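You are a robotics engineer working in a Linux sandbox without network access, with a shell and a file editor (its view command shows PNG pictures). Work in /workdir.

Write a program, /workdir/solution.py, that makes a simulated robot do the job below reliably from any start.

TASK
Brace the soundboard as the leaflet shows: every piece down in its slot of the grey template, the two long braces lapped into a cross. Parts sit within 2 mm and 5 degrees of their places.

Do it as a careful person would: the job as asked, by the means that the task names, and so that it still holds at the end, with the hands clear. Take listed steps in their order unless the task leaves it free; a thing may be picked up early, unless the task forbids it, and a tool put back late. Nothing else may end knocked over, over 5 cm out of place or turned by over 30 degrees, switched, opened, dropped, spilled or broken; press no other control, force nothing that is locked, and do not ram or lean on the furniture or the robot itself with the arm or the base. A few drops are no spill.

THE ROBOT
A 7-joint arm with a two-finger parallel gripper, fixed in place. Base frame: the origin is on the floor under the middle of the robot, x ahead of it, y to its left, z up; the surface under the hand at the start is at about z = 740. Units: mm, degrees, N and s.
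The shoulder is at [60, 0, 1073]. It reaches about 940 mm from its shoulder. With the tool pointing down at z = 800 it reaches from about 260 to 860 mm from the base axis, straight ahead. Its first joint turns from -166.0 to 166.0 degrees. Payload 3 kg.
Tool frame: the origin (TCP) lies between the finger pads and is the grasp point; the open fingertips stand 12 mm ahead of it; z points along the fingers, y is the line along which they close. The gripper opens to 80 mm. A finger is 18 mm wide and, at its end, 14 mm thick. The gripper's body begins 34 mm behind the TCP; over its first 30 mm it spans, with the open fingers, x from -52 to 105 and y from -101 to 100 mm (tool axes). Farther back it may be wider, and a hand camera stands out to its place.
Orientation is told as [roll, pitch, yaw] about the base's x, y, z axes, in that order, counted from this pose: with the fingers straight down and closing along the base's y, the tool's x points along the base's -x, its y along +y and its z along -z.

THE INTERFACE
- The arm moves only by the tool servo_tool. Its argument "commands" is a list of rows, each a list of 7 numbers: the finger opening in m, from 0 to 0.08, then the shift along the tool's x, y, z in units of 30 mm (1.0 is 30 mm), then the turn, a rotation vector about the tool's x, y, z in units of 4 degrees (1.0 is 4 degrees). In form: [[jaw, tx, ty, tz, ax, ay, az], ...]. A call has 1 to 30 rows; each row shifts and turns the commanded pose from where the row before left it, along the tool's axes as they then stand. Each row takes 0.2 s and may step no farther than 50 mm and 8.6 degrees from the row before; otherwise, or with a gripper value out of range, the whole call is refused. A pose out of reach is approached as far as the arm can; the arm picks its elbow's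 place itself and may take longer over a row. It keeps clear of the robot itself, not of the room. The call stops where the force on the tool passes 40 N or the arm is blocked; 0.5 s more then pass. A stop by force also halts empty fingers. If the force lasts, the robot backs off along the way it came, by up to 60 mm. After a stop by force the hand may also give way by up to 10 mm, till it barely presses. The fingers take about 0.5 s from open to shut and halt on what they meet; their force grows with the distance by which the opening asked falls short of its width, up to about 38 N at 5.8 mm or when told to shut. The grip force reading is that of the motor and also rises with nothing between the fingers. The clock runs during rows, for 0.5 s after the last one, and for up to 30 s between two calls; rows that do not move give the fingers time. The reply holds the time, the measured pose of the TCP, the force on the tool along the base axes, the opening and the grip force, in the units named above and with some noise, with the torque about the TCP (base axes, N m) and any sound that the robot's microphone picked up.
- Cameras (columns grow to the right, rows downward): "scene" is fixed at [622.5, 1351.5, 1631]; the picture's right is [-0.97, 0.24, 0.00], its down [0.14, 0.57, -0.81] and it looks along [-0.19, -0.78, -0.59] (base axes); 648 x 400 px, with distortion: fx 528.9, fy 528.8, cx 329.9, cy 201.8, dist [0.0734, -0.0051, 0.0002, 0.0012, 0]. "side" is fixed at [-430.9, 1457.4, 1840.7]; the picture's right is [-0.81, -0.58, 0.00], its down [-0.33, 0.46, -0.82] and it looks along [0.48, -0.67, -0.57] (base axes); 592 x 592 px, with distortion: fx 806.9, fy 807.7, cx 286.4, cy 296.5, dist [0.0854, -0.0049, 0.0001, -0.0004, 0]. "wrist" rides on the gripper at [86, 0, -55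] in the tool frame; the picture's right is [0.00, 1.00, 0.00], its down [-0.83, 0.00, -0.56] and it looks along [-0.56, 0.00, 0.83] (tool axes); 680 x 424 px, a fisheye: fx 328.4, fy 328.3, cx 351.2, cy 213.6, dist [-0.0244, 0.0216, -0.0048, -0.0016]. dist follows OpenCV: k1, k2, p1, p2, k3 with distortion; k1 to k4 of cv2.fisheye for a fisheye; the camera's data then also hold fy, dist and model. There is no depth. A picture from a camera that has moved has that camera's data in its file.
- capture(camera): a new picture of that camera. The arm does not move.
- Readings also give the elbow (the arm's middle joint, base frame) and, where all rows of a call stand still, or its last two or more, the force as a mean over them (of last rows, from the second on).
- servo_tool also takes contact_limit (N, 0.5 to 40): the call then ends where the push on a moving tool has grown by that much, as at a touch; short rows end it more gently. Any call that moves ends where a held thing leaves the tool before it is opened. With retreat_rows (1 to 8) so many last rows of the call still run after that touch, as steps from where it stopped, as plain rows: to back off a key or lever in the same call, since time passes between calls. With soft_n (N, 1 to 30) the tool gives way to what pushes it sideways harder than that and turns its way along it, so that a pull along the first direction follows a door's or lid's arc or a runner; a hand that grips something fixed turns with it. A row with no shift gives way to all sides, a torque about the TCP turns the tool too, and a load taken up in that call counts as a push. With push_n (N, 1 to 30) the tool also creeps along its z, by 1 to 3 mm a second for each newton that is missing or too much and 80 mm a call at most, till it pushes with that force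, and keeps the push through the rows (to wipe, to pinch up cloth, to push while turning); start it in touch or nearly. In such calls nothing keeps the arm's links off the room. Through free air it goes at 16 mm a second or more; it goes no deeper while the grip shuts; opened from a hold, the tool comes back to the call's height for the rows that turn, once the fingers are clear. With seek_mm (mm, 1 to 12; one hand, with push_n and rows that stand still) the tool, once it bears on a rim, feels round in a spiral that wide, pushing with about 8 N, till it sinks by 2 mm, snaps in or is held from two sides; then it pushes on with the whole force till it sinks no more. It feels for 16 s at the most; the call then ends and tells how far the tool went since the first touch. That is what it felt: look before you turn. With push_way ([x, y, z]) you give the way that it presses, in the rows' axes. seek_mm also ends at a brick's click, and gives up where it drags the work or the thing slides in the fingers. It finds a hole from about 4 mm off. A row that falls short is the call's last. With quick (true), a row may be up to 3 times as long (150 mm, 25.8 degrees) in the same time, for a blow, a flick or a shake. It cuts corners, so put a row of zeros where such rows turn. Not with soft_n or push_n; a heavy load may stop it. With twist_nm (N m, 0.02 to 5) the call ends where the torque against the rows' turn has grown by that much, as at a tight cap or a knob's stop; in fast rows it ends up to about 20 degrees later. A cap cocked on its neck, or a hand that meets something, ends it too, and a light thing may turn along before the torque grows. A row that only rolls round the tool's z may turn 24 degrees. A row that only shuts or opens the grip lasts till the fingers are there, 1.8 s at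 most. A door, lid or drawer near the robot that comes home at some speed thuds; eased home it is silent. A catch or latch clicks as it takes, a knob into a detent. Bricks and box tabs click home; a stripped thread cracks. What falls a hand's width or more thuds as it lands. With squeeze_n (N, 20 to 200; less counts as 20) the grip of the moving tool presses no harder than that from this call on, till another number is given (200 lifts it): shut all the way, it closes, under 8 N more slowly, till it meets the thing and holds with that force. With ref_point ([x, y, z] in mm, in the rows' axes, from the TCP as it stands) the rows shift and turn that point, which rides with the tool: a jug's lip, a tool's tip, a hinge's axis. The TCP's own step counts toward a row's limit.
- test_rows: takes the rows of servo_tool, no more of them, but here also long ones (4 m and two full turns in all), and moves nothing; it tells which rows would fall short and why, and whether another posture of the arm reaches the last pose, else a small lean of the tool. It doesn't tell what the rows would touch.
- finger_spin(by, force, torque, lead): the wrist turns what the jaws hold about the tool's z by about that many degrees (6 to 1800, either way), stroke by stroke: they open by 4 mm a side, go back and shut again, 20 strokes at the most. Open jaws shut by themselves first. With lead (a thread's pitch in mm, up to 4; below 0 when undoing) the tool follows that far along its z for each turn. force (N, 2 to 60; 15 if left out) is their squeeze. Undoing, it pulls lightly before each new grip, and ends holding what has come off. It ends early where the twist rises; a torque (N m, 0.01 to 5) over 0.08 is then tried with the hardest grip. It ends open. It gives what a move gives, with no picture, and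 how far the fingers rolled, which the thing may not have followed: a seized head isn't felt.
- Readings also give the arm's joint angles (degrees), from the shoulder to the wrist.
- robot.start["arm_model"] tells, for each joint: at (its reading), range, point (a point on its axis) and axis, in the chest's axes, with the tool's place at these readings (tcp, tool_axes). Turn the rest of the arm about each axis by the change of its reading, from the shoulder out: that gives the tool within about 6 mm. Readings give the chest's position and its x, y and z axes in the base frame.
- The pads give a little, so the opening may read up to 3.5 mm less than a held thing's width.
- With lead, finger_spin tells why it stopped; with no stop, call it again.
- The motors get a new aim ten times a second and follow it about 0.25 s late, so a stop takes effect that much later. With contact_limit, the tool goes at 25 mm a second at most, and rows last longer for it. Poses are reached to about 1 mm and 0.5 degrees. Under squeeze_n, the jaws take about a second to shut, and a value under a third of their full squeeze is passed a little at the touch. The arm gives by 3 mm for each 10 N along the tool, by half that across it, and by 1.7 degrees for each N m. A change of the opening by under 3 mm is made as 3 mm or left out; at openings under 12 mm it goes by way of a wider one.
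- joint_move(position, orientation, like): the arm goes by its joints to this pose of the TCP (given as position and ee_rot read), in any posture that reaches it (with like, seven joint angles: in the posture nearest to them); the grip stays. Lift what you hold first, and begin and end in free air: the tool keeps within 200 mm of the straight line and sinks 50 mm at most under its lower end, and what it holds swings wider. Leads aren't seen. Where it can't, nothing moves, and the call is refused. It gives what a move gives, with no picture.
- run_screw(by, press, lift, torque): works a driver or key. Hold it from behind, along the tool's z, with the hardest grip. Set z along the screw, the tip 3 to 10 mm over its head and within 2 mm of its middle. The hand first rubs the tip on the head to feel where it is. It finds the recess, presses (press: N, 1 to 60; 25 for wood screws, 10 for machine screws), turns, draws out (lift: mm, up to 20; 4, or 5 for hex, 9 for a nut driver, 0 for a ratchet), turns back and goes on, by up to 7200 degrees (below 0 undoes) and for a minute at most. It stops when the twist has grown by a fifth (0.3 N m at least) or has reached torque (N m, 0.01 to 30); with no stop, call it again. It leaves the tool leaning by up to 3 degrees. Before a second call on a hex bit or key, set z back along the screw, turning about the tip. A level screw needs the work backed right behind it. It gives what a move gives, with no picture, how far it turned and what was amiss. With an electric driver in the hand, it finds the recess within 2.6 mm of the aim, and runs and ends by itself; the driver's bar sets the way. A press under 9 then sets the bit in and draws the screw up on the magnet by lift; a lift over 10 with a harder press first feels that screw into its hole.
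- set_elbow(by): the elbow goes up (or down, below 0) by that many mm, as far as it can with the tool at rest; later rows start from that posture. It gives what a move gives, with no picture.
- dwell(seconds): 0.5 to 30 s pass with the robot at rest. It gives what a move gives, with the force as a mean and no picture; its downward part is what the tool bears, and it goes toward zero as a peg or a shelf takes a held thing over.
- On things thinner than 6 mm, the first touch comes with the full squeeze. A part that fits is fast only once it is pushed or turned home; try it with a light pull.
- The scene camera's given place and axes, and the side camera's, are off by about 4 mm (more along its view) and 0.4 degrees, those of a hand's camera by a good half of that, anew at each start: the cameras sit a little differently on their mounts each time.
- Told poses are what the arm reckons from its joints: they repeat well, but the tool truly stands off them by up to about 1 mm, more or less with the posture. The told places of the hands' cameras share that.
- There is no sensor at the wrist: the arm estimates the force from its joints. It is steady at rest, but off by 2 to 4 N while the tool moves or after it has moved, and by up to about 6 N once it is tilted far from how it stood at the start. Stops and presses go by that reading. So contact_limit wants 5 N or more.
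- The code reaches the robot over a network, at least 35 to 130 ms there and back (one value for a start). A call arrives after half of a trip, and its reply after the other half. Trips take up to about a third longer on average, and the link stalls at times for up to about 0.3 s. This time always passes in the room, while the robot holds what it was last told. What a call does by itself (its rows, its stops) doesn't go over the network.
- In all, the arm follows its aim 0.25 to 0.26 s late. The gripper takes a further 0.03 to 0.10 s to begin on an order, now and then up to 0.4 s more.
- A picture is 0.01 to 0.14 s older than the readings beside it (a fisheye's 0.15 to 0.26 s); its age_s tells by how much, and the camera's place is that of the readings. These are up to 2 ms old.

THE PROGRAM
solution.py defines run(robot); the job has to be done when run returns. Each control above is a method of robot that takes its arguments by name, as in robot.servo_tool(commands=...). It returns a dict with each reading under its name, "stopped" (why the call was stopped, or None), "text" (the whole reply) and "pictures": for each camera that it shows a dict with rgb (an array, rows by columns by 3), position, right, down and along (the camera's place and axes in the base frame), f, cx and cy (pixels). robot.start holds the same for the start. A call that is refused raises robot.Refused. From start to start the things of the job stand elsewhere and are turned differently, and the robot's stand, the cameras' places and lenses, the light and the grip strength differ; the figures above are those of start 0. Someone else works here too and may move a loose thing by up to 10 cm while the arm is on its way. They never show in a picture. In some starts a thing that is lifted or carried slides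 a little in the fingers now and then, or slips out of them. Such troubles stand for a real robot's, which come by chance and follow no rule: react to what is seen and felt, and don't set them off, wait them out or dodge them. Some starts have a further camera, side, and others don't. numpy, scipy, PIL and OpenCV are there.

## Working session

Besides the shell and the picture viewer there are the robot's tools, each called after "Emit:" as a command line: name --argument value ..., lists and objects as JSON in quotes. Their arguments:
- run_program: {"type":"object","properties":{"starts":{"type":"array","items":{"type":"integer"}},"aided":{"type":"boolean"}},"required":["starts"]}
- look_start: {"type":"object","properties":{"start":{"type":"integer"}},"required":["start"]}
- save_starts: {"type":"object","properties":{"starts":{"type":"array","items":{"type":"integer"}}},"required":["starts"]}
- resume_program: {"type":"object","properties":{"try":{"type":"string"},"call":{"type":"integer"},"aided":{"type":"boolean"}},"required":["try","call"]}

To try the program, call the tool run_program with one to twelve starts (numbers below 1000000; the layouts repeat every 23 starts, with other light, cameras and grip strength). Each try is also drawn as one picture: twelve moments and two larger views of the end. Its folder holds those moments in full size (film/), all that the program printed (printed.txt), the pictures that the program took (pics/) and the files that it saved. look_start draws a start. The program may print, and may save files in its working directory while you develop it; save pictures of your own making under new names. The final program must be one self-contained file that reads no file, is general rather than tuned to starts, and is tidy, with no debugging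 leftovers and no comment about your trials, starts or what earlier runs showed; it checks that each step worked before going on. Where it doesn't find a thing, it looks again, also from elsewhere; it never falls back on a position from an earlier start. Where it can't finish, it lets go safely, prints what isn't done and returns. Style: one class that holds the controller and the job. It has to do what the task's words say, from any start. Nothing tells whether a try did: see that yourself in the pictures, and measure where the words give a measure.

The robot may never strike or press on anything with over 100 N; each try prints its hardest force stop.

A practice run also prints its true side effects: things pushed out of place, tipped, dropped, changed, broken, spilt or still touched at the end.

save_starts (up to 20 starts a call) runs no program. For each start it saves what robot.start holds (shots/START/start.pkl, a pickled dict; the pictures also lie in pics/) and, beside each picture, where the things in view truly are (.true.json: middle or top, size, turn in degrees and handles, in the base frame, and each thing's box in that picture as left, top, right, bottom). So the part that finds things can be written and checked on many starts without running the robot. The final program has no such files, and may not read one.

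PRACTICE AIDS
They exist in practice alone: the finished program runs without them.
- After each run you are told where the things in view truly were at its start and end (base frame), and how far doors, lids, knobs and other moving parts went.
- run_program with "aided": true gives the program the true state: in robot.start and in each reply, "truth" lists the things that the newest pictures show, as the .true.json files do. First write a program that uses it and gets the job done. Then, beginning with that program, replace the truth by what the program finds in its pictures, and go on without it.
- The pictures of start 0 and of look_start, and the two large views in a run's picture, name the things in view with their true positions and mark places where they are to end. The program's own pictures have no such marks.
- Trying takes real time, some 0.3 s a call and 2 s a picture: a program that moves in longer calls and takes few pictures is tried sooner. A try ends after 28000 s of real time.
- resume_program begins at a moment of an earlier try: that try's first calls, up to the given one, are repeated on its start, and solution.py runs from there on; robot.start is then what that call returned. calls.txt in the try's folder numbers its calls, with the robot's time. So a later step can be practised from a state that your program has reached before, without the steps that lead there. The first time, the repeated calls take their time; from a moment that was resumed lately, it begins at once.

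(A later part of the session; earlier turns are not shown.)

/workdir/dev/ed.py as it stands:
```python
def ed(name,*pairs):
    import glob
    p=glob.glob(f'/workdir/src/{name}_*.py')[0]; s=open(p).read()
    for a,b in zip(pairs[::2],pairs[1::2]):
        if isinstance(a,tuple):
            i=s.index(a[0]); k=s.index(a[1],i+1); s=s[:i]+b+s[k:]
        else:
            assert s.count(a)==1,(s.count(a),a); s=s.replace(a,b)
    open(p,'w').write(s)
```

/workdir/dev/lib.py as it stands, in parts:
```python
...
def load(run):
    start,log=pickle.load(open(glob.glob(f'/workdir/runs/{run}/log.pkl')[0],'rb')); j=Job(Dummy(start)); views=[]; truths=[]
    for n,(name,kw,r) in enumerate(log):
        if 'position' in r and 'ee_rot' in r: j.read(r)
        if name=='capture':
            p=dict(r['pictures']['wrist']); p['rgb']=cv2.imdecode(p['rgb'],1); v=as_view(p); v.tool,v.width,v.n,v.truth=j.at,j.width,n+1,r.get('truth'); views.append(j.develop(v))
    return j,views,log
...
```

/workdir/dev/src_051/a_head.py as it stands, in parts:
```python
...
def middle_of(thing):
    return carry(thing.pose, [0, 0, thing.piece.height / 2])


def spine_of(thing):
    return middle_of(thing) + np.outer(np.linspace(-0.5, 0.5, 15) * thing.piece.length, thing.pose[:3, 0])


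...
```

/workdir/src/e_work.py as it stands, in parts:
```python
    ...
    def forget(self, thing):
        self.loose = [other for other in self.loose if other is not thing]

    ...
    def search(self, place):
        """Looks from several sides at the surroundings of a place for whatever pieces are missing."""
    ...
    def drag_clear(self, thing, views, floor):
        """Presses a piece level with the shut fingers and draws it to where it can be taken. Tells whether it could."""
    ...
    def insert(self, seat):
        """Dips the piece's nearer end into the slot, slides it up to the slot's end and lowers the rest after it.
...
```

```bash
cd /workdir && sed -n 399,536p src/e_work.py && sed -n 45,95p src/c_job.py
```

```text
    def confirm(self, index, thing, felt=False):
        """Looks at a piece, and counts it as seated if it lies square in the slot with both ends down."""
        piece, slot = thing.piece, self.slot(index)
        if not self.inspect(thing, felt) or self.slot_at(thing) != index:
            return False
        local = inv(slot) @ thing.pose
        askew = min(norm(rotvec(local @ twin)) for twin in piece.twins)
        ends = carry(local, rectangle(piece.length, 0))[:, 2]
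        note('   ends', ends[:2], local[:2, 3], askew)  #DEV
        if piece is PLATE:
            down = askew < 20 and self.rub_home(thing)
        else:
            down = askew < 4 and ends.max() < 2.5 and norm(local[:2, 3]) < 1.9 and (felt or thing.score > 0.68)
        if down:
            self.forget(thing)
            self.seated[index] = SimpleNamespace(piece=piece, pose=slot)
        return down

    def check(self, index, felt=False):
        """Looks whether a slot has its piece; one that rides on the rim is noted as loose."""
        self.seated.pop(index, None)
        thing = SimpleNamespace(piece=STEPS[index][0], pose=self.slot(index))
        self.loose.append(thing)
        return self.confirm(index, thing, felt)

    def recover(self):
        """Frees the hand after a trouble, and looks for a piece that it lost."""
        lost = (self.at @ self.grip)[:3, 3] if self.held and self.width < 3 else None
        if lost is not None:
            self.held = None
        if not self.held:
            self.set_jaw(max(self.width + 5, self.jaw, 12.5))
        self.send(line(self.aim, shift(z=30) @ self.aim, 8) + [shift(z=30) @ self.aim])
        self.resync()
        if abs(self.twist) > 80:
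            self.unwind()
        if lost is not None:
            self.drops.append(lost)
            self.search(lost)

    # ------------------------------------------------------------ the steps

    def attempt(self, index):
        """Brings a step's piece one stage nearer to its slot."""
        if self.held:
            self.lay_down(self.parking_place(index))
        if self.restless and self.is_missing(STEPS[index][0]) and self.check(index):
            return
        thing = self.choose(index)
        if self.slot_at(thing) == index and self.confirm(index, thing):
            return
        views = self.inspect(thing)
        if views is None:
            self.refuted.append(middle_of(thing))
            self.search(middle_of(thing))
            return
        others = self.things(thing)
        roomy, tight, walls = self.terrain(others, 2.4), self.terrain(others, 1), self.terrain([])
        floor = tight if self.chance(1) > 0.5 else roomy
        on_mat = middle_of(thing)[2] < self.table + 12
        if thing.pose[2, 2] < 0.7 and (on_mat or self.chance(1) > 0.8) and self.roll_over(thing, views, floor):
            return
        usual = self.usual_grasp(index, thing.pose, floor, walls) if thing.level or thing.piece.height > 10 else None
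        grasp = usual or self.any_grasp(thing, floor) or self.any_grasp(thing, tight)
        if not usual and (grasp is None or grasp.shallow) and self.drag_clear(thing, views, tight):
            return
        if grasp is None:
            raise RuntimeError(f'the {thing.piece.name} lies where the hand cannot take it')
        self.pick(thing, grasp, views, floor)
        seat = self.seat_for(index, self.grip, walls) if usual else None
        if seat is not None:
            seat = self.aim_at_slot(index, seat)
        if seat is not None and self.insert(seat):
            self.let_go()
            if not self.check(index, True) and self.is_missing(thing.piece):
                self.search(seat[:3, 3])
                self.restless = True

    def persist(self, step, done, tries, trouble):
        """Repeats a step until it is done, freeing the hand after each trouble."""
        upset = self.restless = False
        for count in range(tries):
            if done() or self.vain > 3:
                break
            self.restless = self.restless or upset or count > 2
            try:
                if upset:
                    self.recover()
                upset = False
                step()
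            except (RuntimeError, ValueError) as error:         # a fit with nothing to go on raises ValueError
                trouble, upset = error, True
        if not done():
            raise RuntimeError(trouble)

    def seat_pieces(self):
        for index in self.empty_slots():
            trouble = f'the {STEPS[index][0].name} did not go into its slot'
            self.persist(lambda: self.attempt(index), lambda: index in self.seated, 24, trouble)

    def review(self):
        """Looks once more at each piece that could have been knocked. Tells whether all of them are still seated."""
        self.restless = False
        for index in range(2, len(STEPS)):          # the plate lies sunk, and the lap holds the lower brace
            with suppress(RuntimeError, ValueError):
                self.check(index)
        return not self.empty_slots()

    def withdraw(self):
        """Puts down whatever the hand still holds and takes it clear of the work."""
        with suppress(RuntimeError):
            self.recover()
            if self.held:
                self.lay_down(self.parking_place(self.empty_slots()[0]))
        with suppress(RuntimeError):
            if self.held:
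                self.send(line(self.aim, at_height(self.aim, self.table), 4), contact_limit=8)
                self.let_go()
        with suppress(RuntimeError):
            bearing, radius, _, wrist, _, _ = polar(self.aim, self.wrist)
            self.travel(unpolar(bearing, min(radius, 520), self.table + 260, np.clip(wrist, -90, 160)))

    def run(self):
        try:
            self.persist(self.get_bearings, lambda: self.bench is not None, 3, None)
            self.seat_pieces()
            for _ in range(2):
                if self.review():
                    break
                self.seat_pieces()
        except RuntimeError as error:
            left = ', '.join(STEPS[index][0].name for index in self.empty_slots())
            print(f'Not finished: {error}. Not in their slots: {left}.')
        self.withdraw()


def run(robot):
    Job(robot).run()
            note('   short', error, polar(self.at), stretch(self.aim))  #DEV
            return False
        self.aim = nudge(inv(effect) @ doubt @ weight @ error) @ self.aim
        self.doubt = inv(effect) @ (doubt - doubt @ weight @ doubt) @ inv(effect).T
        return True

    def send(self, poses, **options):
        """Runs the tool through these poses. Tells why it was stopped, if it was."""
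        for first in range(0, len(poses), 30):
            part = poses[first:first + 30]
            steps = [inv(a) @ b for a, b in zip([self.aim] + part, part)]
            rows = [[self.jaw / 1000, *(s[:3, 3] / 30).tolist(), *(rotvec(s) / 4).tolist()] for s in steps]
            try:
                reply = self.robot.servo_tool(commands=rows, **options)
            except self.robot.Refused as refusal:
                raise RuntimeError(f'a move was refused ({refusal})') from refusal
            self.read(reply)
            if reply['stopped']:
                self.resync()
                if self.held and self.width < 3:
                    raise RuntimeError(f'the {self.held.piece.name} slipped out of the fingers')
                return reply['stopped']
            self.aim = part[-1]
        return None

    def move(self, poses, **options):
        """A move through free air that ends at rest."""
        stopped = self.send(poses + poses[-1:] * 2, **options)
        if stopped:
            raise RuntimeError(stopped)
        if not self.learn():
            self.send([shift(z=z) @ self.aim for z in (2, 4, 2, 0, 0, 0)])      # the arm catches up only while it moves
            if not self.learn():
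                self.resync()
                raise RuntimeError('the arm fell short of a pose')

    def trim(self, goal, point, slack):
        """Aims anew until a point of the tool is within slack of its goal, or blocked: small moves come out rough."""
        for count in range(16):
            error = carry(inv(goal) @ self.at, point) - point
            if (abs(error) < np.multiply(slack, 1 + count / 12)).all() or self.load > 14:
                break
            wander = 0.7 * np.multiply(slack, np.sin(count * np.array([2.1, 1.3, 2.9])))
            self.send([self.aim @ shift(*(wander - 0.8 * error))] * 3)
        note('   trim', count, error, rotvec(inv(goal) @ self.at))  #DEV

    def set_jaw(self, opening):
        self.jaw = float(np.clip(opening, 0, 80))
        self.send([self.aim] * 3)

    def raise_elbow(self):
```

```bash
cd /workdir && sed -n 173,228p src/d_where.py && grep -n -A6 "^def spine_of\|^def middle_of" src/*.py && cat dev/exp17.py && ls runs 2>/dev/null | tail -5; ls
```

```text
    def look_alike(self, piece):
        """The other cross brace while both are loose, as only a close look tells those apart; else the piece itself."""
        waiting = [STEPS[index][0] for index in self.empty_slots()]
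        return next((other for other in waiting if other is not piece and other.length == piece.length), piece)

    def is_missing(self, piece):
        return any(other is piece for other in self.missing())

    def missing(self):
        wanted = [step[0] for step in STEPS]
        for thing in self.loose + list(self.seated.values()):
            wanted.pop([piece is thing.piece for piece in wanted].index(True))
        return wanted

    def overlaps(self, thing):
        """Whether most of a piece would lie where one that is known already does."""
        spine = spine_of(thing)
        bottom = np.maximum(self.terrain([], 2)(spine), spine[:, 2] - 2)
        return (self.terrain(self.loose, 2)(spine) > bottom).mean() > 0.4

    def find_pieces(self, views, middle, reach):
        """Adds to the loose things those missing pieces that the views show within reach of a place."""
        if self.is_missing(LOW_CROSS) and self.is_missing(HIGH_CROSS):
            self.trust = -0.2
        step, low = 2.0, np.asarray(middle[:2]) - reach
        grid = ground(low, low + 2 * reach, 0, step)
        relief = self.terrain([])(grid)
        on_mat = np.zeros(grid.shape[:2], np.uint8)
        paint(on_mat, (self.bench - low) / step, 1)
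        on_mat[norm((grid - SHOULDER)[..., :2], axis=2) > 910] = 0
        levels = relief + 3, relief + 13, self.board[2, 3] + 7, relief + 22, relief + 3
        for tone, level in itertools.product(('dark', 'pale'), levels):
            grid[..., 2] = level
            wanted = list({piece.name: piece for piece in self.missing() if piece.tone == tone}.values())
            if not wanted:
                continue
            open_views = [self.open_view(view, slots=tone == 'pale') for view in views]
            carved = seen_from_above(open_views, tone, grid, np.fmin) + 0.25 * (tone == 'dark')
            floors = self.floors()

            def evidence(points):
                return sample(carved, (points[None] - low) / step)

            found = [self.identify(streak, wanted, open_views, floors, evidence)
                     for streak in streaks(np.where(on_mat, carved, 0), grid)]
            for thing in sorted((thing for thing in found if thing.score > 0.53), key=lambda thing: -thing.score):
                self.admit(thing)

    def admit(self, thing):
        """Notes a piece that was seen, if one is missing and can lie there, and with the plate the rest under it."""
        if not self.is_missing(thing.piece):
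            thing.piece = self.look_alike(thing.piece)
        if self.is_missing(thing.piece) and not self.overlaps(thing) and not self.overboard(thing.pose, 3):
            self.loose.append(thing)
            if thing.piece is PLATE and abs(thing.pose[2, 3] - self.table - PLATE_REST.height) < 2 and not self.clutter:
                self.clutter.append(SimpleNamespace(piece=PLATE_REST, pose=at_height(thing.pose, self.table)))
src/a_head.py:280:def middle_of(thing):
src/a_head.py-281-    return carry(thing.pose, [0, 0, thing.piece.height / 2])
src/a_head.py-282-
src/a_head.py-283-
src/a_head.py:284:def spine_of(thing):
src/a_head.py-285-    return middle_of(thing) + np.outer(np.linspace(-0.5, 0.5, 15) * thing.piece.length, thing.pose[:3, 0])
src/a_head.py-286-
src/a_head.py-287-
src/a_head.py-288-def laid_on(floor, piece, rest, middle, way):
src/a_head.py-289-    """The pose that a piece takes when it is laid there."""
src/a_head.py-290-    x = np.arange(-piece.length / 2, piece.length / 2, 2)
def DEV(j):
    RUN,N,NAME,I=CASE
    at,w,tw,wr=j.at,j.width,j.twist,j.wrist; restore(j,RUN,N,NAME); j.at,j.width,j.twist,j.wrist=at,w,tw,wr; j.resync()
    if NAME=='recover': j.recover()
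    try: j.persist(lambda: j.attempt(I), lambda: I in j.seated, 12, 'no')
    except RuntimeError as e: print(e)
CASE=('051_start1029',102,'attempt',0)
051_start1029
051_start1030
051_start1031
051_start1032
052_start1029
__pycache__
dev
pics
runs
shots
solution.py
src
start0
view
```

```bash
cd /workdir && cp -r src dev/src_052 && cat > /tmp/e1.py <<'EOF'
import sys; sys.path.insert(0,'/workdir/dev')
from ed import ed
ed('e', '''    def choose(self, index):
''', '''    def find_neighbours(self, thing):
        """Looks anew for the loose pieces that a dragged one may have pushed along."""
        near = [other for other in self.loose if other is not thing
                and norm(spine_of(other)[:, None] - spine_of(thing), axis=2).min() < thing.piece.width / 2 + 20]
        for other in near:
            self.forget(other)
        if near:
            self.search(middle_of(thing))

    def choose(self, index):
''', '''and self.drag_clear(thing, views, tight):
            return
''', '''and self.drag_clear(thing, views, tight):
            self.find_neighbours(thing)
            return
''')
EOF
python3 /tmp/e1.py && dev/build.sh dev/exp17.py && cat dev/build.sh && head -30 runs/052_start1029/calls.txt; grep -n "PLATE *=" src/*.py; ls runs/052_start1029 | head; sed -n 100,104p runs/051_start1029/calls.txt
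```

```text
1813 solution.py
#!/bin/sh
cd /workdir
if [ "$1" = final ]; then cat src/[a-y]_*.py | grep -v '#DEV$' > solution.py; else cat src/[a-z]_*.py $1 > solution.py; fi
python3 -m py_compile solution.py && wc -l solution.py
1 0.1 s capture
2 5.5 s servo_tool
3 5.6 s capture
4 10.3 s servo_tool
5 10.3 s capture
6 12.9 s servo_tool
7 12.9 s capture
8 15.5 s servo_tool
9 15.6 s capture
10 18.1 s servo_tool
11 18.2 s capture
12 21.2 s servo_tool
13 21.2 s capture
14 24.2 s servo_tool
15 24.3 s capture
16 27.3 s servo_tool
17 27.3 s capture
18 30.4 s servo_tool
19 30.4 s capture
20 33.4 s servo_tool
21 33.4 s capture
22 35.0 s set_elbow
23 39.7 s servo_tool
24 39.8 s capture
25 43.8 s servo_tool
26 43.8 s capture
27 47.8 s servo_tool
28 47.8 s capture
29 51.8 s servo_tool
30 51.9 s capture
src/a_head.py:181:PLATE = kind('bridge plate', *([(*p, z) for p in PLATE_FACE] for z in (0, 4)), 'dark', [23, -23], 1.7, [np.eye(4)])
calls.txt
film
film.png
log.pkl
pics
printed.txt
solution.py
trace.txt
100 204.0 s capture
101 208.0 s servo_tool
102 208.0 s capture
103 213.1 s servo_tool
104 213.2 s capture
```

```bash
cd /workdir && sed -n 100,125p runs/052_start1029/calls.txt; head -20 runs/052_start1029/trace.txt; cat runs/052_start1029/printed.txt | head; cat src/z_dev.py; python3 - <<'EOF'
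import pickle
L=pickle.load(open('runs/052_start1029/log.pkl','rb'))
print(type(L), len(L))
EOF
wc -l runs/052_start1029/calls.txt
```

```text
100 204.0 s capture
101 208.0 s servo_tool
102 208.0 s capture
103 212.2 s servo_tool
104 212.3 s capture
105 224.1 s servo_tool
106 224.1 s capture
107 225.7 s servo_tool
108 227.7 s servo_tool
109 230.2 s servo_tool
110 235.2 s servo_tool
111 237.5 s servo_tool
112 238.9 s set_elbow
113 241.3 s servo_tool
114 241.3 s capture
115 246.3 s servo_tool
116 246.3 s capture
117 254.5 s servo_tool
118 254.5 s capture
119 256.1 s servo_tool
120 258.1 s servo_tool
121 259.2 s servo_tool
122 261.8 s servo_tool
123 268.3 s servo_tool
124 272.9 s servo_tool
125 275.2 s servo_tool
2    side bridge plate(243.0 487.1 740.5 -136.7)0.86 [ 0. -0.  1.]
2 inspect bridge plate(243.0 487.1 740.5 -136.7)0.86 -> .
2 any_grasp bridge plate(243.0 487.1 740.5 -136.7)0.86 . -> None
2 any_grasp bridge plate(243.0 487.1 740.5 -136.7)0.86 . -> None
4    along [ 0.03 -0.09 -0.1 ] 0.07 0.68 dz 0.07
6    trim 0 [ 0.26  0.21 -0.28] [-0.2  -0.    0.06]
7    drag -0.0 [ 8.62 28.73  0.  ] 2.08 [1.8, -1.1, 3.0]
8    dragged [ 9.6 27.4  0.1] [-1.3, -2.6, 4.8]
9 drag_clear bridge plate(252.6 514.5 740.5 -136.7)0.86 . . -> True
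12    side bridge plate(252.4 514.2 740.5 -137.0)0.58 [-0. -0.  1.]
14    side bridge plate(252.2 514.7 741.1 -137.0)0.66 [0. 0. 1.]
14 inspect bridge plate(252.2 514.7 741.1 -137.0)0.66 -> .
14 any_grasp bridge plate(252.2 514.7 741.1 -137.0)0.66 . -> None
14 any_grasp bridge plate(252.2 514.7 741.1 -137.0)0.66 . -> None
16    along [-0.15 -0.02  0.1 ] 0.02 0.82 dz 0.93
19    trim 1 [ 0.02 -0.05 -0.02] [-0.01  0.1  -0.18]
20    drag 0.0 [-52.67 -49.09   0.  ] 2.22 [-0.5, -1.6, 5.2]
22    dragged [-52.2 -48.9   0.1] [2.6, 0.7, 3.7]
23 drag_clear bridge plate(200.0 465.8 741.1 -137.0)0.66 . . -> True
25    side bridge plate(202.7 462.2 736.3 -139.4)0.50 [ 0.07 -0.19  0.98]
calls 144 cpu 22 seated 1


import pickle, time, traceback
class Recorder:
    def __init__(s, robot):
        s.robot, s.start, s.Refused, s.log = robot, robot.start, robot.Refused, []
    def __getattr__(s, name):
        def call(**kw):
            r = getattr(s.robot, name)(**kw)
            q = {k: v for k, v in r.items() if k != 'text'}
            if q.get('pictures'):
                q['pictures'] = {n: dict(p, rgb=None) for n, p in q['pictures'].items()}
            s.log.append((name, kw, q))
            if r['stopped']: note('   stop:', r['stopped'][:90], 'z=%.1f w=%.1f' % (r['position'][2], r['grip_width']), r['force'])
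            return r
        return call
NOTES, SNAPS = [], []
def note(*a): NOTES.append('%d ' % len(REC.log) + ' '.join(str(np.round(x, 2)) if isinstance(x, (float, np.ndarray, np.floating)) else str(x) for x in a))
def brief(x):
    if isinstance(x, np.ndarray) and x.shape == (4, 4): return '(%.1f %.1f %.1f %.1f)' % (*x[:3, 3], heading(x))
    if hasattr(x, 'piece'): return x.piece.name + brief(x.pose) + ('%.2f' % x.score if hasattr(x, 'score') else '')
    if isinstance(x, (int, bool, float, np.bool_)) or x is None: return str(x)
    return '.'
def traced(name):
    f = getattr(Job, name)
    def g(self, *a):
        SNAPS.append((len(REC.log), name, pickle.dumps(([x for x in a if not hasattr(x, 'rgb') and not callable(x) and not isinstance(x, list)] if name != 'find_pieces' else list(a[1:]), {k: v for k, v in vars(self).items() if k != 'robot' and (k != 'bare' or len(SNAPS) < 7)}))))
        try: r = f(self, *a)
        except (RuntimeError, ValueError) as e:
            if isinstance(e, ValueError): print(traceback.format_exc()[-500:])
            if name in ('attempt', 'get_bearings', 'recover'): note(name, 'TROUBLE', e)
            raise
        if name not in ('attempt',): note(name, *[brief(x) for x in a], '->', brief(r))
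        if name == 'find_pieces': note('   missing', [p.name for p in self.missing()])
        return r
    setattr(Job, name, g)
for _n in 'attempt get_bearings recover find_pieces feel_template inspect any_grasp drag_clear roll_over pick lay_down aim_at_slot insert check'.split(): traced(_n)
def restore(j, run, n, name=None):
    import glob
    KINDS = {k.name: k for k in (PLATE, LOW_CROSS, HIGH_CROSS, LONG_TONE, SHORT_TONE, FINGER, GRAFT, THICK, TAIL, PLATE_REST)}
    snaps = pickle.load(open(glob.glob(f'/workdir/runs/{run}*/log.pkl')[0], 'rb'))[2]
    k, nm, b = [x for x in snaps if x[0] <= n and name in (None, x[1])][-1]; a, st = pickle.loads(b); st.pop("bare", 0) if callable(st.get("bare")) else 0; vars(j).update(st); j.bare = pickle.loads(snaps[6][2])[1]['bare']
    for t in j.things() + ([j.held] if j.held else []) + [x for x in a if hasattr(x, 'piece')]: t.piece = KINDS[t.piece.name]
    return a
def run(robot):
    global REC
    np.set_printoptions(suppress=True, linewidth=200, precision=2)
    REC = Recorder(robot); j = Job(REC); t = time.process_time()
    try: DEV(j) if 'DEV' in globals() else j.run()
    except Exception: print(traceback.format_exc()[-900:])
    print('calls', len(REC.log), 'cpu %.0f' % (time.process_time() - t), 'seated', len(j.seated))
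    pickle.dump((dict(robot.start, pictures=None), REC.log, SNAPS), open('log.pkl', 'wb')); open('trace.txt', 'w').write('\n'.join(NOTES) + '\n')
<class 'tuple'> 3
246 runs/052_start1029/calls.txt
```

Emit:
resume_program --try "051_start1029" --call 102

```text
start 1029: the program ran to its end; ended at 485 s after 118 calls; force stops 0; side effects: none; picture: runs/053_start1029/film.png
truly, at the start (base frame, mm): top-notched cross brace middle [226.0, 502.0, 748.0], turned 45.0 degrees; bottom-notched cross brace middle [601.0, 128.0, 748.0], turned 45.0 degrees; thick cross bar middle [669.0, 92.0, 748.0], turned 13.0 degrees; long tone bar middle [364.0, 606.0, 747.0], turned -42.0 degrees; short tone bar middle [188.0, 622.0, 747.0], turned -38.0 degrees; finger brace middle [268.0, 604.0, 746.0], turned -78.0 degrees; finger brace middle [290.0, 745.0, 746.0], turned -28.0 degrees; finger brace middle [103.0, 507.0, 746.0], turned -178.0 degrees; finger brace middle [552.0, -57.0, 746.0], turned -60.0 degrees; finger brace middle [686.0, -22.0, 746.0], turned -75.0 degrees; finger brace middle [574.0, 5.0, 746.0], turned 179.0 degrees; flat neck graft middle [616.0, -114.0, 744.0], turned -178.0 degrees; tail block middle [49.0, 487.0, 755.0], turned -63.0 degrees; dark bridge plate middle [776.0, 81.0, 753.0], turned -45.0 degrees
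truly, at the end (base frame, mm): top-notched cross brace middle [221.0, 512.0, 748.0], turned 43.0 degrees; bottom-notched cross brace middle [601.0, 128.0, 748.0], turned 45.0 degrees; thick cross bar middle [669.0, 92.0, 748.0], turned 13.0 degrees; long tone bar middle [364.0, 606.0, 747.0], turned -42.0 degrees; short tone bar middle [188.0, 622.0, 747.0], turned -38.0 degrees; finger brace middle [268.0, 604.0, 746.0], turned -78.0 degrees; finger brace middle [290.0, 745.0, 746.0], turned -28.0 degrees; finger brace middle [103.0, 507.0, 746.0], turned -178.0 degrees; finger brace middle [552.0, -57.0, 746.0], turned -60.0 degrees; finger brace middle [686.0, -22.0, 746.0], turned -75.0 degrees; finger brace middle [574.0, 5.0, 746.0], turned 179.0 degrees; flat neck graft middle [616.0, -114.0, 744.0], turned -178.0 degrees; tail block middle [49.0, 487.0, 755.0], turned -63.0 degrees; dark bridge plate middle [367.0, 348.0, 757.0], turned -45.0 degrees; bracing leaflet middle [657.0, 548.0, 873.0], turned -54.0 degrees
calls 118 cpu 17 seated 1
```

```bash
cd /workdir && cut -c1-170 runs/053_start1029/trace.txt
```

```text
2    side bridge plate(242.9 487.0 740.3 -136.8)0.87 [ 0. -0.  1.]
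2 inspect bridge plate(242.9 487.0 740.3 -136.8)0.87 -> .
2 any_grasp bridge plate(242.9 487.0 740.3 -136.8)0.87 . -> None
2 any_grasp bridge plate(242.9 487.0 740.3 -136.8)0.87 . -> None
4    along [-0.01  0.06  0.09] 0.04 0.74 dz 0.11
7    trim 1 [-0.33 -0.42 -0.17] [-0.1  -0.3   0.03]
8    drag -0.0 [ 8.68 28.72  0.  ] 2.07 [0.6, -1.5, 5.0]
9    dragged [ 7.9 27.8  0.2] [0.3, -2.8, 5.3]
10 drag_clear bridge plate(250.8 514.8 740.3 -136.8)0.87 . . -> True
19 find_pieces . . 240 -> None
19    missing []
22    side bridge plate(250.6 514.8 740.5 -136.9)0.85 [-0.  0.  1.]
22 inspect bridge plate(250.6 514.8 740.5 -136.9)0.85 -> .
22 any_grasp bridge plate(250.6 514.8 740.5 -136.9)0.85 . -> None
22 any_grasp bridge plate(250.6 514.8 740.5 -136.9)0.85 . -> None
24    along [ 0.49 -0.1   0.23] 0.05 0.73 dz 0.44
27    trim 1 [-0.35 -0.43 -0.17] [ 0.1   0.   -0.06]
28    drag 0.0 [-52.57 -49.19   0.  ] 1.97 [0.3, -1.0, 4.8]
30    dragged [-51.6 -49.1   0.1] [3.1, 0.7, 4.2]
31 drag_clear bridge plate(199.0 465.7 740.5 -136.9)0.85 . . -> True
39 find_pieces . . 240 -> None
39    missing []
41    side bridge plate(198.2 465.3 740.2 -136.5)0.75 [0. 0. 1.]
43    side bridge plate(197.8 465.9 741.1 -136.8)0.71 [0. 0. 1.]
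43 inspect bridge plate(197.8 465.9 741.1 -136.8)0.71 -> .
43 any_grasp bridge plate(197.8 465.9 741.1 -136.8)0.71 . -> None
43 any_grasp bridge plate(197.8 465.9 741.1 -136.8)0.71 . -> None
45    along [ 0.16  0.99 -0.22] 0.02 0.75 dz 0.62
47    trim 0 [-0.58  0.29 -0.01] [ 0.23 -0.    0.01]
48    drag 0.0 [-52.49 -49.28   0.  ] 2.31 [0.7, -2.4, 5.4]
50    dragged [-49.5 -48.1  -0.4] [2.2, 1.1, 5.9]
51 drag_clear bridge plate(148.3 417.8 741.1 -136.8)0.71 . . -> True
59 find_pieces . . 240 -> None
59    missing []
61    side bridge plate(147.2 416.6 740.2 -136.8)0.90 [-0.  0.  1.]
61 inspect bridge plate(147.2 416.6 740.2 -136.8)0.90 -> .
61 any_grasp bridge plate(147.2 416.6 740.2 -136.8)0.90 . -> .
63    along [-0.52  0.44  0.55] 0.19 0.97 dz 0.43
66    trim 1 [-0.02  0.01  0.24] [ 0.    0.1  -0.17]
67    trim 0 [ 0.11 -0.42  0.14] [ 0.    0.1  -0.17]
68    width 28.8 30.0 axis 1 [ 81.91 389.88 753.7  141.69   0.     0.1 ]
69 pick bridge plate(147.9 416.7 740.4 -136.6)0.90 . . . -> None
74 lay_down (3.4 560.8 740.3 -136.5) -> None
76    side bridge plate(3.2 560.8 740.2 -136.3)0.99 [-0.  0.  1.]
76 inspect bridge plate(3.2 560.8 740.2 -136.3)0.99 -> .
78    along [-0.44  0.21  0.14] 0.13 0.69 dz 0.06
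80    trim 0 [-0.1  -0.23  0.82] [ 0.2  -0.01  0.18]
84    trim 3 [-1.    0.57 -0.18] [ 0.2  -0.01  0.18]
85    width 28.8 30.0 axis 1 [ 97.57 550.9  754.3  -53.97  -0.2   -0.  ]
86 pick bridge plate(3.7 560.9 740.3 -136.2)0.99 . . . -> None
89    in hand [-0.19 -0.    1.32] [-0.01 -0.88 -0.2 ] 0.46
89 aim_at_slot 0 (367.1 347.3 755.3 -135.0) -> None
94 lay_down (63.0 599.7 740.3 -134.9) -> None
96    side bridge plate(62.6 599.4 740.3 -134.8)1.01 [-0.  0.  1.]
96 inspect bridge plate(62.6 599.4 740.3 -134.8)1.01 -> .
98    along [0.08 0.3  0.41] 0.16 0.82 dz 0.37
100    trim 0 [ 0.14 -0.04 -0.19] [ 0.01 -0.19 -0.22]
101    trim 0 [-0.14 -0.18  0.11] [ 0.01 -0.19 -0.22]
102    width 28.8 30.0 axis 1 [ 88.26 615.88 754.1  137.34  -0.    -0.1 ]
103 pick bridge plate(62.8 599.1 740.4 -134.6)1.01 . . . -> None
105    in hand [0.13 0.09 0.9 ] [-0.04  0.73 -0.22] 0.95
105    grip [-23.46  -0.2   13.73] slot [-0.06 -0.1   0.39] 0.0 0.91
105 aim_at_slot 0 (367.1 347.3 755.3 -135.0) -> (367.0 347.4 755.7 -135.0)
107    trim 0 [-0.21 -0.12  0.43] [ 0.18  0.09 -0.1 ]
108    tap 0 0 -0.39 [ 0.17 -0.02] [0.   0.09 0.31] [-2.6, -2.0, 3.2]
108 insert (367.0 347.4 755.7 -135.0) -> True
114    in slot bridge plate(367.0 347.7 756.8 -135.0)0.79
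114 inspect bridge plate(367.0 347.7 756.8 -135.0)0.79 True -> .
114    ends [1.46 1.6 ] [-0.21 -0.24] 0.09
117    pressed 0.0 [0.2, -0.6, 2.9]
118 check 0 True -> True
```

```bash
cd /workdir && dev/build.sh final && awk 'length>120' solution.py; grep -n "note(\|DEV\|open(\|pickle" solution.py; cp solution.py dev/final_054.py; cp -r src dev/src_054; python3 -m pyflakes solution.py 2>/dev/null | head
```

```text
1736 solution.py
```

Emit:
run_program --starts '[2001,2002,2003,2004,2005,2006]'

```text
start 2001: the program ran to its end; ended at 861 s after 401 calls; force stops 0; side effects: none; picture: runs/054_start2001/film.png
truly, at the start (base frame, mm): top-notched cross brace middle [398.0, 506.0, 748.0], turned -2.0 degrees; bottom-notched cross brace middle [424.0, -21.0, 748.0], turned -2.0 degrees; thick cross bar middle [503.0, -60.0, 748.0], turned 1.0 degrees; long tone bar middle [413.0, 570.0, 747.0], turned 6.0 degrees; short tone bar middle [259.0, 585.0, 747.0], turned -53.0 degrees; finger brace middle [356.0, 607.0, 746.0], turned -177.0 degrees; finger brace middle [598.0, 509.0, 746.0], turned -43.0 degrees; finger brace middle [319.0, 719.0, 746.0], turned -143.0 degrees; finger brace middle [401.0, -245.0, 746.0], turned 103.0 degrees; finger brace middle [496.0, -285.0, 746.0], turned -173.0 degrees; finger brace middle [500.0, -228.0, 746.0], turned 120.0 degrees; flat neck graft middle [308.0, -133.0, 744.0], turned -151.0 degrees; tail block middle [482.0, 654.0, 755.0], turned -92.0 degrees; dark bridge plate middle [505.0, -145.0, 753.0], turned -110.0 degrees; wooden rest middle [505.0, -145.0, 745.0], turned -20.0 degrees; bracing leaflet middle [752.0, 176.0, 873.0], turned -91.0 degrees
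truly, at the end (base frame, mm): top-notched cross brace middle [380.0, 240.0, 763.0], turned -45.0 degrees; bottom-notched cross brace middle [430.0, 240.0, 763.0], turned -135.0 degrees; thick cross bar middle [406.0, 88.0, 763.0], turned 0.0 degrees; long tone bar middle [410.0, 340.0, 762.0], turned 14.0 degrees; short tone bar middle [400.0, 378.0, 762.0], turned -166.0 degrees; finger brace middle [507.0, 271.0, 761.0], turned 135.0 degrees; finger brace middle [479.0, 243.0, 761.0], turned -45.0 degrees; finger brace middle [331.0, 243.0, 761.0], turned -134.0 degrees; finger brace middle [304.0, 272.0, 761.0], turned -135.0 degrees; finger brace middle [352.0, 122.0, 761.0], turned -90.0 degrees; finger brace middle [458.0, 123.0, 761.0], turned 90.0 degrees; flat neck graft middle [405.0, 58.0, 759.0], turned 0.0 degrees; tail block middle [405.0, 415.0, 770.0], turned -180.0 degrees; dark bridge plate middle [405.0, 286.0, 757.0], turned -90.0 degrees

start 2002: the program ran to its end; ended at 903 s after 447 calls; force stops 1, the hardest at 40 N; side effects: none; picture: runs/054_start2002/film.png
truly, at the start (base frame, mm): top-notched cross brace middle [292.0, 653.0, 748.0], turned 22.0 degrees; bottom-notched cross brace middle [679.0, 136.0, 748.0], turned 46.0 degrees; thick cross bar middle [714.0, 73.0, 748.0], turned 30.0 degrees; long tone bar middle [316.0, 508.0, 747.0], turned -149.0 degrees; short tone bar middle [67.0, 499.0, 747.0], turned 97.0 degrees; finger brace middle [133.0, 576.0, 746.0], turned 175.0 degrees; finger brace middle [203.0, 510.0, 746.0], turned 108.0 degrees; finger brace middle [467.0, 653.0, 746.0], turned 37.0 degrees; finger brace middle [706.0, -95.0, 746.0], turned 23.0 degrees; finger brace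 middle [847.0, 146.0, 746.0], turned 94.0 degrees; finger brace middle [854.0, 0.0, 746.0], turned -136.0 degrees; flat neck graft middle [587.0, -20.0, 744.0], turned 132.0 degrees; tail block middle [223.0, 417.0, 755.0], turned -80.0 degrees; dark bridge plate middle [800.0, 56.0, 753.0], turned -49.0 degrees
truly, at the end (base frame, mm): top-notched cross brace middle [453.0, 297.0, 763.0], turned 0.0 degrees; bottom-notched cross brace middle [488.0, 332.0, 763.0], turned -90.0 degrees; thick cross bar middle [577.0, 207.0, 763.0], turned 45.0 degrees; long tone bar middle [403.0, 388.0, 762.0], turned -121.0 degrees; short tone bar middle [369.0, 408.0, 762.0], turned 59.0 degrees; finger brace middle [416.0, 264.0, 761.0], turned 90.0 degrees; finger brace middle [519.0, 409.0, 761.0], turned 0.0 degrees; finger brace middle [519.0, 369.0, 761.0], turned 0.0 degrees; finger brace middle [516.0, 194.0, 761.0], turned 135.0 degrees; finger brace middle [376.0, 264.0, 761.0], turned 90.0 degrees; finger brace middle [591.0, 269.0, 761.0], turned -45.0 degrees; flat neck graft middle [599.0, 185.0, 759.0], turned -135.0 degrees; tail block middle [346.0, 438.0, 770.0], turned -135.0 degrees; dark bridge plate middle [437.0, 347.0, 757.0], turned -45.0 degrees

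start 2003: the program ran to its end; ended at 1025 s after 491 calls; force stops 0; side effects: none; picture: runs/054_start2003/film.png
truly, at the start (base frame, mm): top-notched cross brace middle [247.0, 463.0, 748.0], turned 48.0 degrees; bottom-notched cross brace middle [718.0, 269.0, 748.0], turned -53.0 degrees; thick cross bar middle [788.0, -102.0, 748.0], turned 20.0 degrees; long tone bar middle [276.0, 662.0, 747.0], turned -155.0 degrees; short tone bar middle [21.0, 505.0, 747.0], turned -98.0 degrees; finger brace middle [142.0, 567.0, 746.0], turned 24.0 degrees; finger brace middle [216.0, 509.0, 746.0], turned 50.0 degrees; finger brace middle [159.0, 330.0, 746.0], turned -129.0 degrees; finger brace middle [616.0, 46.0, 746.0], turned -108.0 degrees; finger brace middle [519.0, -66.0, 746.0], turned 150.0 degrees; finger brace middle [757.0, 98.0, 746.0], turned 100.0 degrees; flat neck graft middle [665.0, 124.0, 744.0], turned 53.0 degrees; tail block middle [202.0, 704.0, 755.0], turned -139.0 degrees; dark bridge plate middle [757.0, 7.0, 753.0], turned -38.0 degrees
truly, at the end (base frame, mm): top-notched cross brace middle [418.0, 262.0, 763.0], turned 0.0 degrees; bottom-notched cross brace middle [453.0, 297.0, 763.0], turned -90.0 degrees; thick cross bar middle [542.0, 171.0, 763.0], turned 45.0 degrees; long tone bar middle [367.0, 353.0, 762.0], turned -121.0 degrees; short tone bar middle [334.0, 373.0, 762.0], turned -121.0 degrees; finger brace middle [340.0, 230.0, 761.0], turned 90.0 degrees; finger brace middle [484.0, 374.0, 761.0], turned -1.0 degrees; finger brace middle [381.0, 229.0, 761.0], turned -90.0 degrees; finger brace middle [485.0, 334.0, 761.0], turned 0.0 degrees; finger brace middle [480.0, 159.0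, 761.0], turned -45.0 degrees; finger brace middle [555.0, 234.0, 761.0], turned 135.0 degrees; flat neck graft middle [563.0, 151.0, 759.0], turned 45.0 degrees; tail block middle [311.0, 403.0, 770.0], turned -135.0 degrees; dark bridge plate middle [402.0, 311.0, 757.0], turned -45.0 degrees

start 2004: the program ran to its end; ended at 992 s after 462 calls; force stops 0; side effects: none; picture: runs/054_start2004/film.png
truly, at the start (base frame, mm): top-notched cross brace middle [264.0, 610.0, 748.0], turned 49.0 degrees; bottom-notched cross brace middle [612.0, 155.0, 748.0], turned 46.0 degrees; thick cross bar middle [728.0, 214.0, 748.0], turned -126.0 degrees; long tone bar middle [297.0, 690.0, 747.0], turned 44.0 degrees; short tone bar middle [101.0, 800.0, 747.0], turned -85.0 degrees; finger brace middle [233.0, 671.0, 746.0], turned -121.0 degrees; finger brace middle [176.0, 675.0, 746.0], turned 94.0 degrees; finger brace middle [205.0, 324.0, 746.0], turned -21.0 degrees; finger brace middle [689.0, -4.0, 746.0], turned -135.0 degrees; finger brace middle [746.0, 323.0, 746.0], turned 59.0 degrees; finger brace middle [573.0, 47.0, 746.0], turned 27.0 degrees; flat neck graft middle [638.0, -42.0, 744.0], turned -61.0 degrees; tail block middle [272.0, 761.0, 755.0], turned 162.0 degrees; dark bridge plate middle [728.0, 116.0, 753.0], turned -40.0 degrees; wooden rest middle [728.0, 116.0, 745.0], turned 50.0 degrees; bracing leaflet middle [646.0, 623.0, 873.0], turned -45.0 degrees
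truly, at the end (base frame, mm): top-notched cross brace middle [382.0, 368.0, 763.0], turned 0.0 degrees; bottom-notched cross brace middle [417.0, 403.0, 763.0], turned -90.0 degrees; thick cross bar middle [507.0, 277.0, 763.0], turned -135.0 degrees; long tone bar middle [332.0, 460.0, 762.0], turned 59.0 degrees; short tone bar middle [298.0, 479.0, 762.0], turned -121.0 degrees; finger brace middle [449.0, 440.0, 761.0], turned -180.0 degrees; finger brace middle [305.0, 335.0, 761.0], turned 90.0 degrees; finger brace middle [345.0, 336.0, 761.0], turned -90.0 degrees; finger brace middle [445.0, 265.0, 761.0], turned -45.0 degrees; finger brace middle [448.0, 480.0, 761.0], turned 0.0 degrees; finger brace middle [520.0, 340.0, 761.0], turned 135.0 degrees; flat neck graft middle [528.0, 257.0, 759.0], turned 45.0 degrees; tail block middle [276.0, 510.0, 770.0], turned -135.0 degrees; dark bridge plate middle [367.0, 418.0, 757.0], turned -45.0 degrees; bracing leaflet middle [646.0, 623.0, 873.0], turned -45.0 degrees

start 2005: the program ran to its end; ended at 1007 s after 471 calls; force stops 1, the hardest at 40 N; side effects: none; picture: runs/054_start2005/film.png
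truly, at the start (base frame, mm): top-notched cross brace middle [509.0, 195.0, 748.0], turned 1.0 degrees; bottom-notched cross brace middle [475.0, -551.0, 748.0], turned 176.0 degrees; thick cross bar middle [711.0, -219.0, 748.0], turned -96.0 degrees; long tone bar middle [431.0, 372.0, 747.0], turned 169.0 degrees; short tone bar middle [703.0, 386.0, 747.0], turned 161.0 degrees; finger brace middle [549.0, 266.0, 746.0], turned 76.0 degrees; finger brace middle [550.0, 321.0, 746.0], turned -45.0 degrees; finger brace middle [409.0, 254.0, 746.0], turned -127.0 degrees; finger brace middle [483.0, -339.0, 746.0], turned -19.0 degrees; finger brace middle [665.0, -502.0, 746.0], turned -146.0 degrees; finger brace middle [374.0, -474.0, 746.0], turned 113.0 degrees; flat neck graft middle [427.0, -407.0, 744.0], turned -5.0 degrees; tail block middle [746.0, 237.0, 755.0], turned -152.0 degrees; dark bridge plate middle [596.0, -413.0, 753.0], turned -117.0 degrees; wooden rest middle [596.0, -413.0, 745.0], turned -27.0 degrees
truly, at the end (base frame, mm): top-notched cross brace middle [480.0, -60.0, 763.0], turned -45.0 degrees; bottom-notched cross brace middle [530.0, -60.0, 763.0], turned -135.0 degrees; thick cross bar middle [504.0, -212.0, 763.0], turned 180.0 degrees; long tone bar middle [510.0, 40.0, 762.0], turned -166.0 degrees; short tone bar middle [500.0, 78.0, 762.0], turned -166.0 degrees; finger brace middle [607.0, -29.0, 761.0], turned 135.0 degrees; finger brace middle [403.0, -29.0, 761.0], turned -135.0 degrees; finger brace middle [578.0, -56.0, 761.0], turned 135.0 degrees; finger brace middle [431.0, -57.0, 761.0], turned 45.0 degrees; finger brace middle [558.0, -177.0, 761.0], turned -90.0 degrees; finger brace middle [452.0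, -178.0, 761.0], turned 90.0 degrees; flat neck graft middle [505.0, -242.0, 759.0], turned 0.0 degrees; tail block middle [505.0, 115.0, 770.0], turned 180.0 degrees; dark bridge plate middle [505.0, -14.0, 757.0], turned -90.0 degrees; bracing leaflet middle [867.0, -51.0, 873.0], turned -98.0 degrees

start 2006: the program ran to its end; ended at 1006 s after 471 calls; force stops 1, the hardest at 40 N; side effects: none; picture: runs/054_start2006/film.png
truly, at the start (base frame, mm): top-notched cross brace middle [416.0, 491.0, 748.0], turned 42.0 degrees; bottom-notched cross brace middle [782.0, 105.0, 748.0], turned 47.0 degrees; thick cross bar middle [852.0, 123.0, 748.0], turned 49.0 degrees; long tone bar middle [529.0, 551.0, 747.0], turned -140.0 degrees; short tone bar middle [524.0, 670.0, 747.0], turned -1.0 degrees; finger brace middle [372.0, 528.0, 746.0], turned -9.0 degrees; finger brace middle [215.0, 480.0, 746.0], turned -7.0 degrees; finger brace middle [296.0, 459.0, 746.0], turned 42.0 degrees; finger brace middle [815.0, -117.0, 746.0], turned 119.0 degrees; finger brace middle [760.0, -105.0, 746.0], turned -45.0 degrees; finger brace middle [749.0, -28.0, 746.0], turned 114.0 degrees; flat neck graft middle [911.0, 68.0, 744.0], turned 65.0 degrees; tail block middle [407.0, 581.0, 755.0], turned 11.0 degrees; dark bridge plate middle [919.0, -54.0, 753.0], turned -43.0 degrees
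truly, at the end (base frame, mm): top-notched cross brace middle [558.0, 262.0, 763.0], turned 0.0 degrees; bottom-notched cross brace middle [593.0, 296.0, 763.0], turned -90.0 degrees; thick cross bar middle [684.0, 172.0, 763.0], turned 45.0 degrees; long tone bar middle [508.0, 353.0, 762.0], turned -121.0 degrees; short tone bar middle [475.0, 373.0, 762.0], turned 59.0 degrees; finger brace middle [626.0, 334.0, 761.0], turned 0.0 degrees; finger brace middle [482.0, 229.0, 761.0], turned 90.0 degrees; finger brace middle [625.0, 374.0, 761.0], turned 0.0 degrees; finger brace middle [621.0, 160.0, 761.0], turned 135.0 degrees; finger brace middle [696.0, 235.0, 761.0], turned -45.0 degrees; finger brace middle [522.0, 229.0, 761.0], turned -90.0 degrees; flat neck graft middle [705.0, 151.0, 759.0], turned 45.0 degrees; tail block middle [452.0, 403.0, 770.0], turned 45.0 degrees; dark bridge plate middle [544.0, 312.0, 757.0], turned -45.0 degrees
```

```bash
cd /workdir && ls runs/054_start2002; for s in 2002 2005 2006; do echo $s; cat runs/054_start$s/printed.txt; grep -v "s servo_tool$\|s capture$\|set_elbow$" runs/054_start$s/calls.txt | head; done; sed -n 165,205p src/a_head.py; ls dev | tail -n +80
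```

```text
calls.txt
film
film.png
pics
printed.txt
solution.py
2002
2005
2006


def bar(name, width, profile, holds, tips, tone='pale'):
    """A bar by its side view; half of that will do where both ends are alike."""
    alike = min(x for x, _ in profile) > 0
    if alike:
        profile = profile + [(-x, z) for x, z in profile[::-1]]
    near, far = ([(x, side * width / 2, z) for x, z in profile] for side in (-1, 1))
    return kind(name, near, far, tone, holds, tips, [np.eye(4), turn(z=180)] if alike else [np.eye(4)])


LAP = 35.0
SCALLOPS = [(15, 16), (-10, 11.5), (-40, 10.5), (-70, 14.5), (-100, 9), (-140, 6), (-140, 0)]
TAPER = [(140, 0), (140, 5.5), (75, 16)]
PLATE_FACE = [(-64, -15), (64, -15), (64, -8), (41, 15), (-41, 15), (-64, -8)]

PLATE = kind('bridge plate', *([(*p, z) for p in PLATE_FACE] for z in (0, 4)), 'dark', [23, -23], 1.7, [np.eye(4)])
LOW_CROSS = bar('top-notched cross brace', 7, TAPER + [(39, 16), (39, 8), (31, 8), (31, 16)] + SCALLOPS, [64, -68], 7)
HIGH_CROSS = bar('bottom-notched cross brace', 7, TAPER + SCALLOPS + [(31, 0), (31, 8), (39, 8), (39, 0)], [64, -68], 7)
LONG_TONE = bar('long tone bar', 7, [(80, 0), (80, 5.5), (52, 11.5), (27, 14)], [8, -8], 7)
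SHORT_TONE = bar('short tone bar', 7, [(60, 0), (60, 5.5), (39, 11.5), (20, 14)], [0], 7)
FINGER = bar('finger brace', 7, [(21, 0), (21, 7), (15, 10.7), (9, 12)], [0], 6.5)
GRAFT = bar('neck graft', 18, [(50, 0), (50, 8)], [0], 4.0)
THICK = bar('thick cross bar', 11, [(90, 0), (90, 6.5), (70, 14.5), (50, 17)], [15, -15], 10)
TAIL = bar('tail block', 14, [(26, 0), (26, 30)], [0], 16, 'dark')

SLOT_DEPTH, SLOT_PLAY, END_PLAY = 5.0, 0.4, 0.55
BASE_TOP, MAT_TOP, CLAMP_TOP = -8.0, -20.0, 7.0                     # heights over the template's top
BASE = [(-241, -168.5), (211, -168.5), (211, 168.5), (-241, 168.5)]
CLAMPS = [(31, 106, 90), (171, 95, 46), (-189, 124, 132)]           # place and direction, mirrored on the other side
SOUND_HOLE = 70.0, 39.0
OUTLINE = [184, 186, 188, 184, 166, 133, 108, 98, 99, 106, 121, 142, 165, 187, 206, 216, 218, 216, 215]
LEAFLET = np.array([(x, y, z) for x in (-210, 210) for y, z in ((0, 0), (139, 265), (193, 0))], float)
PLATE_REST = bar('rest', 24, [(40, 0), (40, 11)], [], 0)
STEPS = [(PLATE, -71, 0, -90), (LOW_CROSS, -24.75, -24.75, 45), (HIGH_CROSS, -24.75, 24.75, -45),
         (LONG_TONE, -125, 5, -76), (SHORT_TONE, -163.1, -5, -76),
         (FINGER, -28.28, 73.54, 45), (FINGER, -56.57, 101.82, 45), (FINGER, -28.28, -73.54, -45),
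         (FINGER, -56.57, -101.82, -45), (FINGER, 92, 53, 0), (FINGER, 92, -53, 0),
         (GRAFT, 156.8, 0, 90), (THICK, 127, 0, 90), (TAIL, -200.1, 0, 90)]


t31.py
t32.py
t33.py
t34.py
t35.py
t36.py
t37.py
t38.py
t39.py
t4.py
t40.py
t41.py
t42.py
t43.py
t44.py
t45.py
t46.py
t47.py
t5.py
t6.py
t7.py
t8.py
t9.py
tr.sh
truth.py
v.py
v2.py
```

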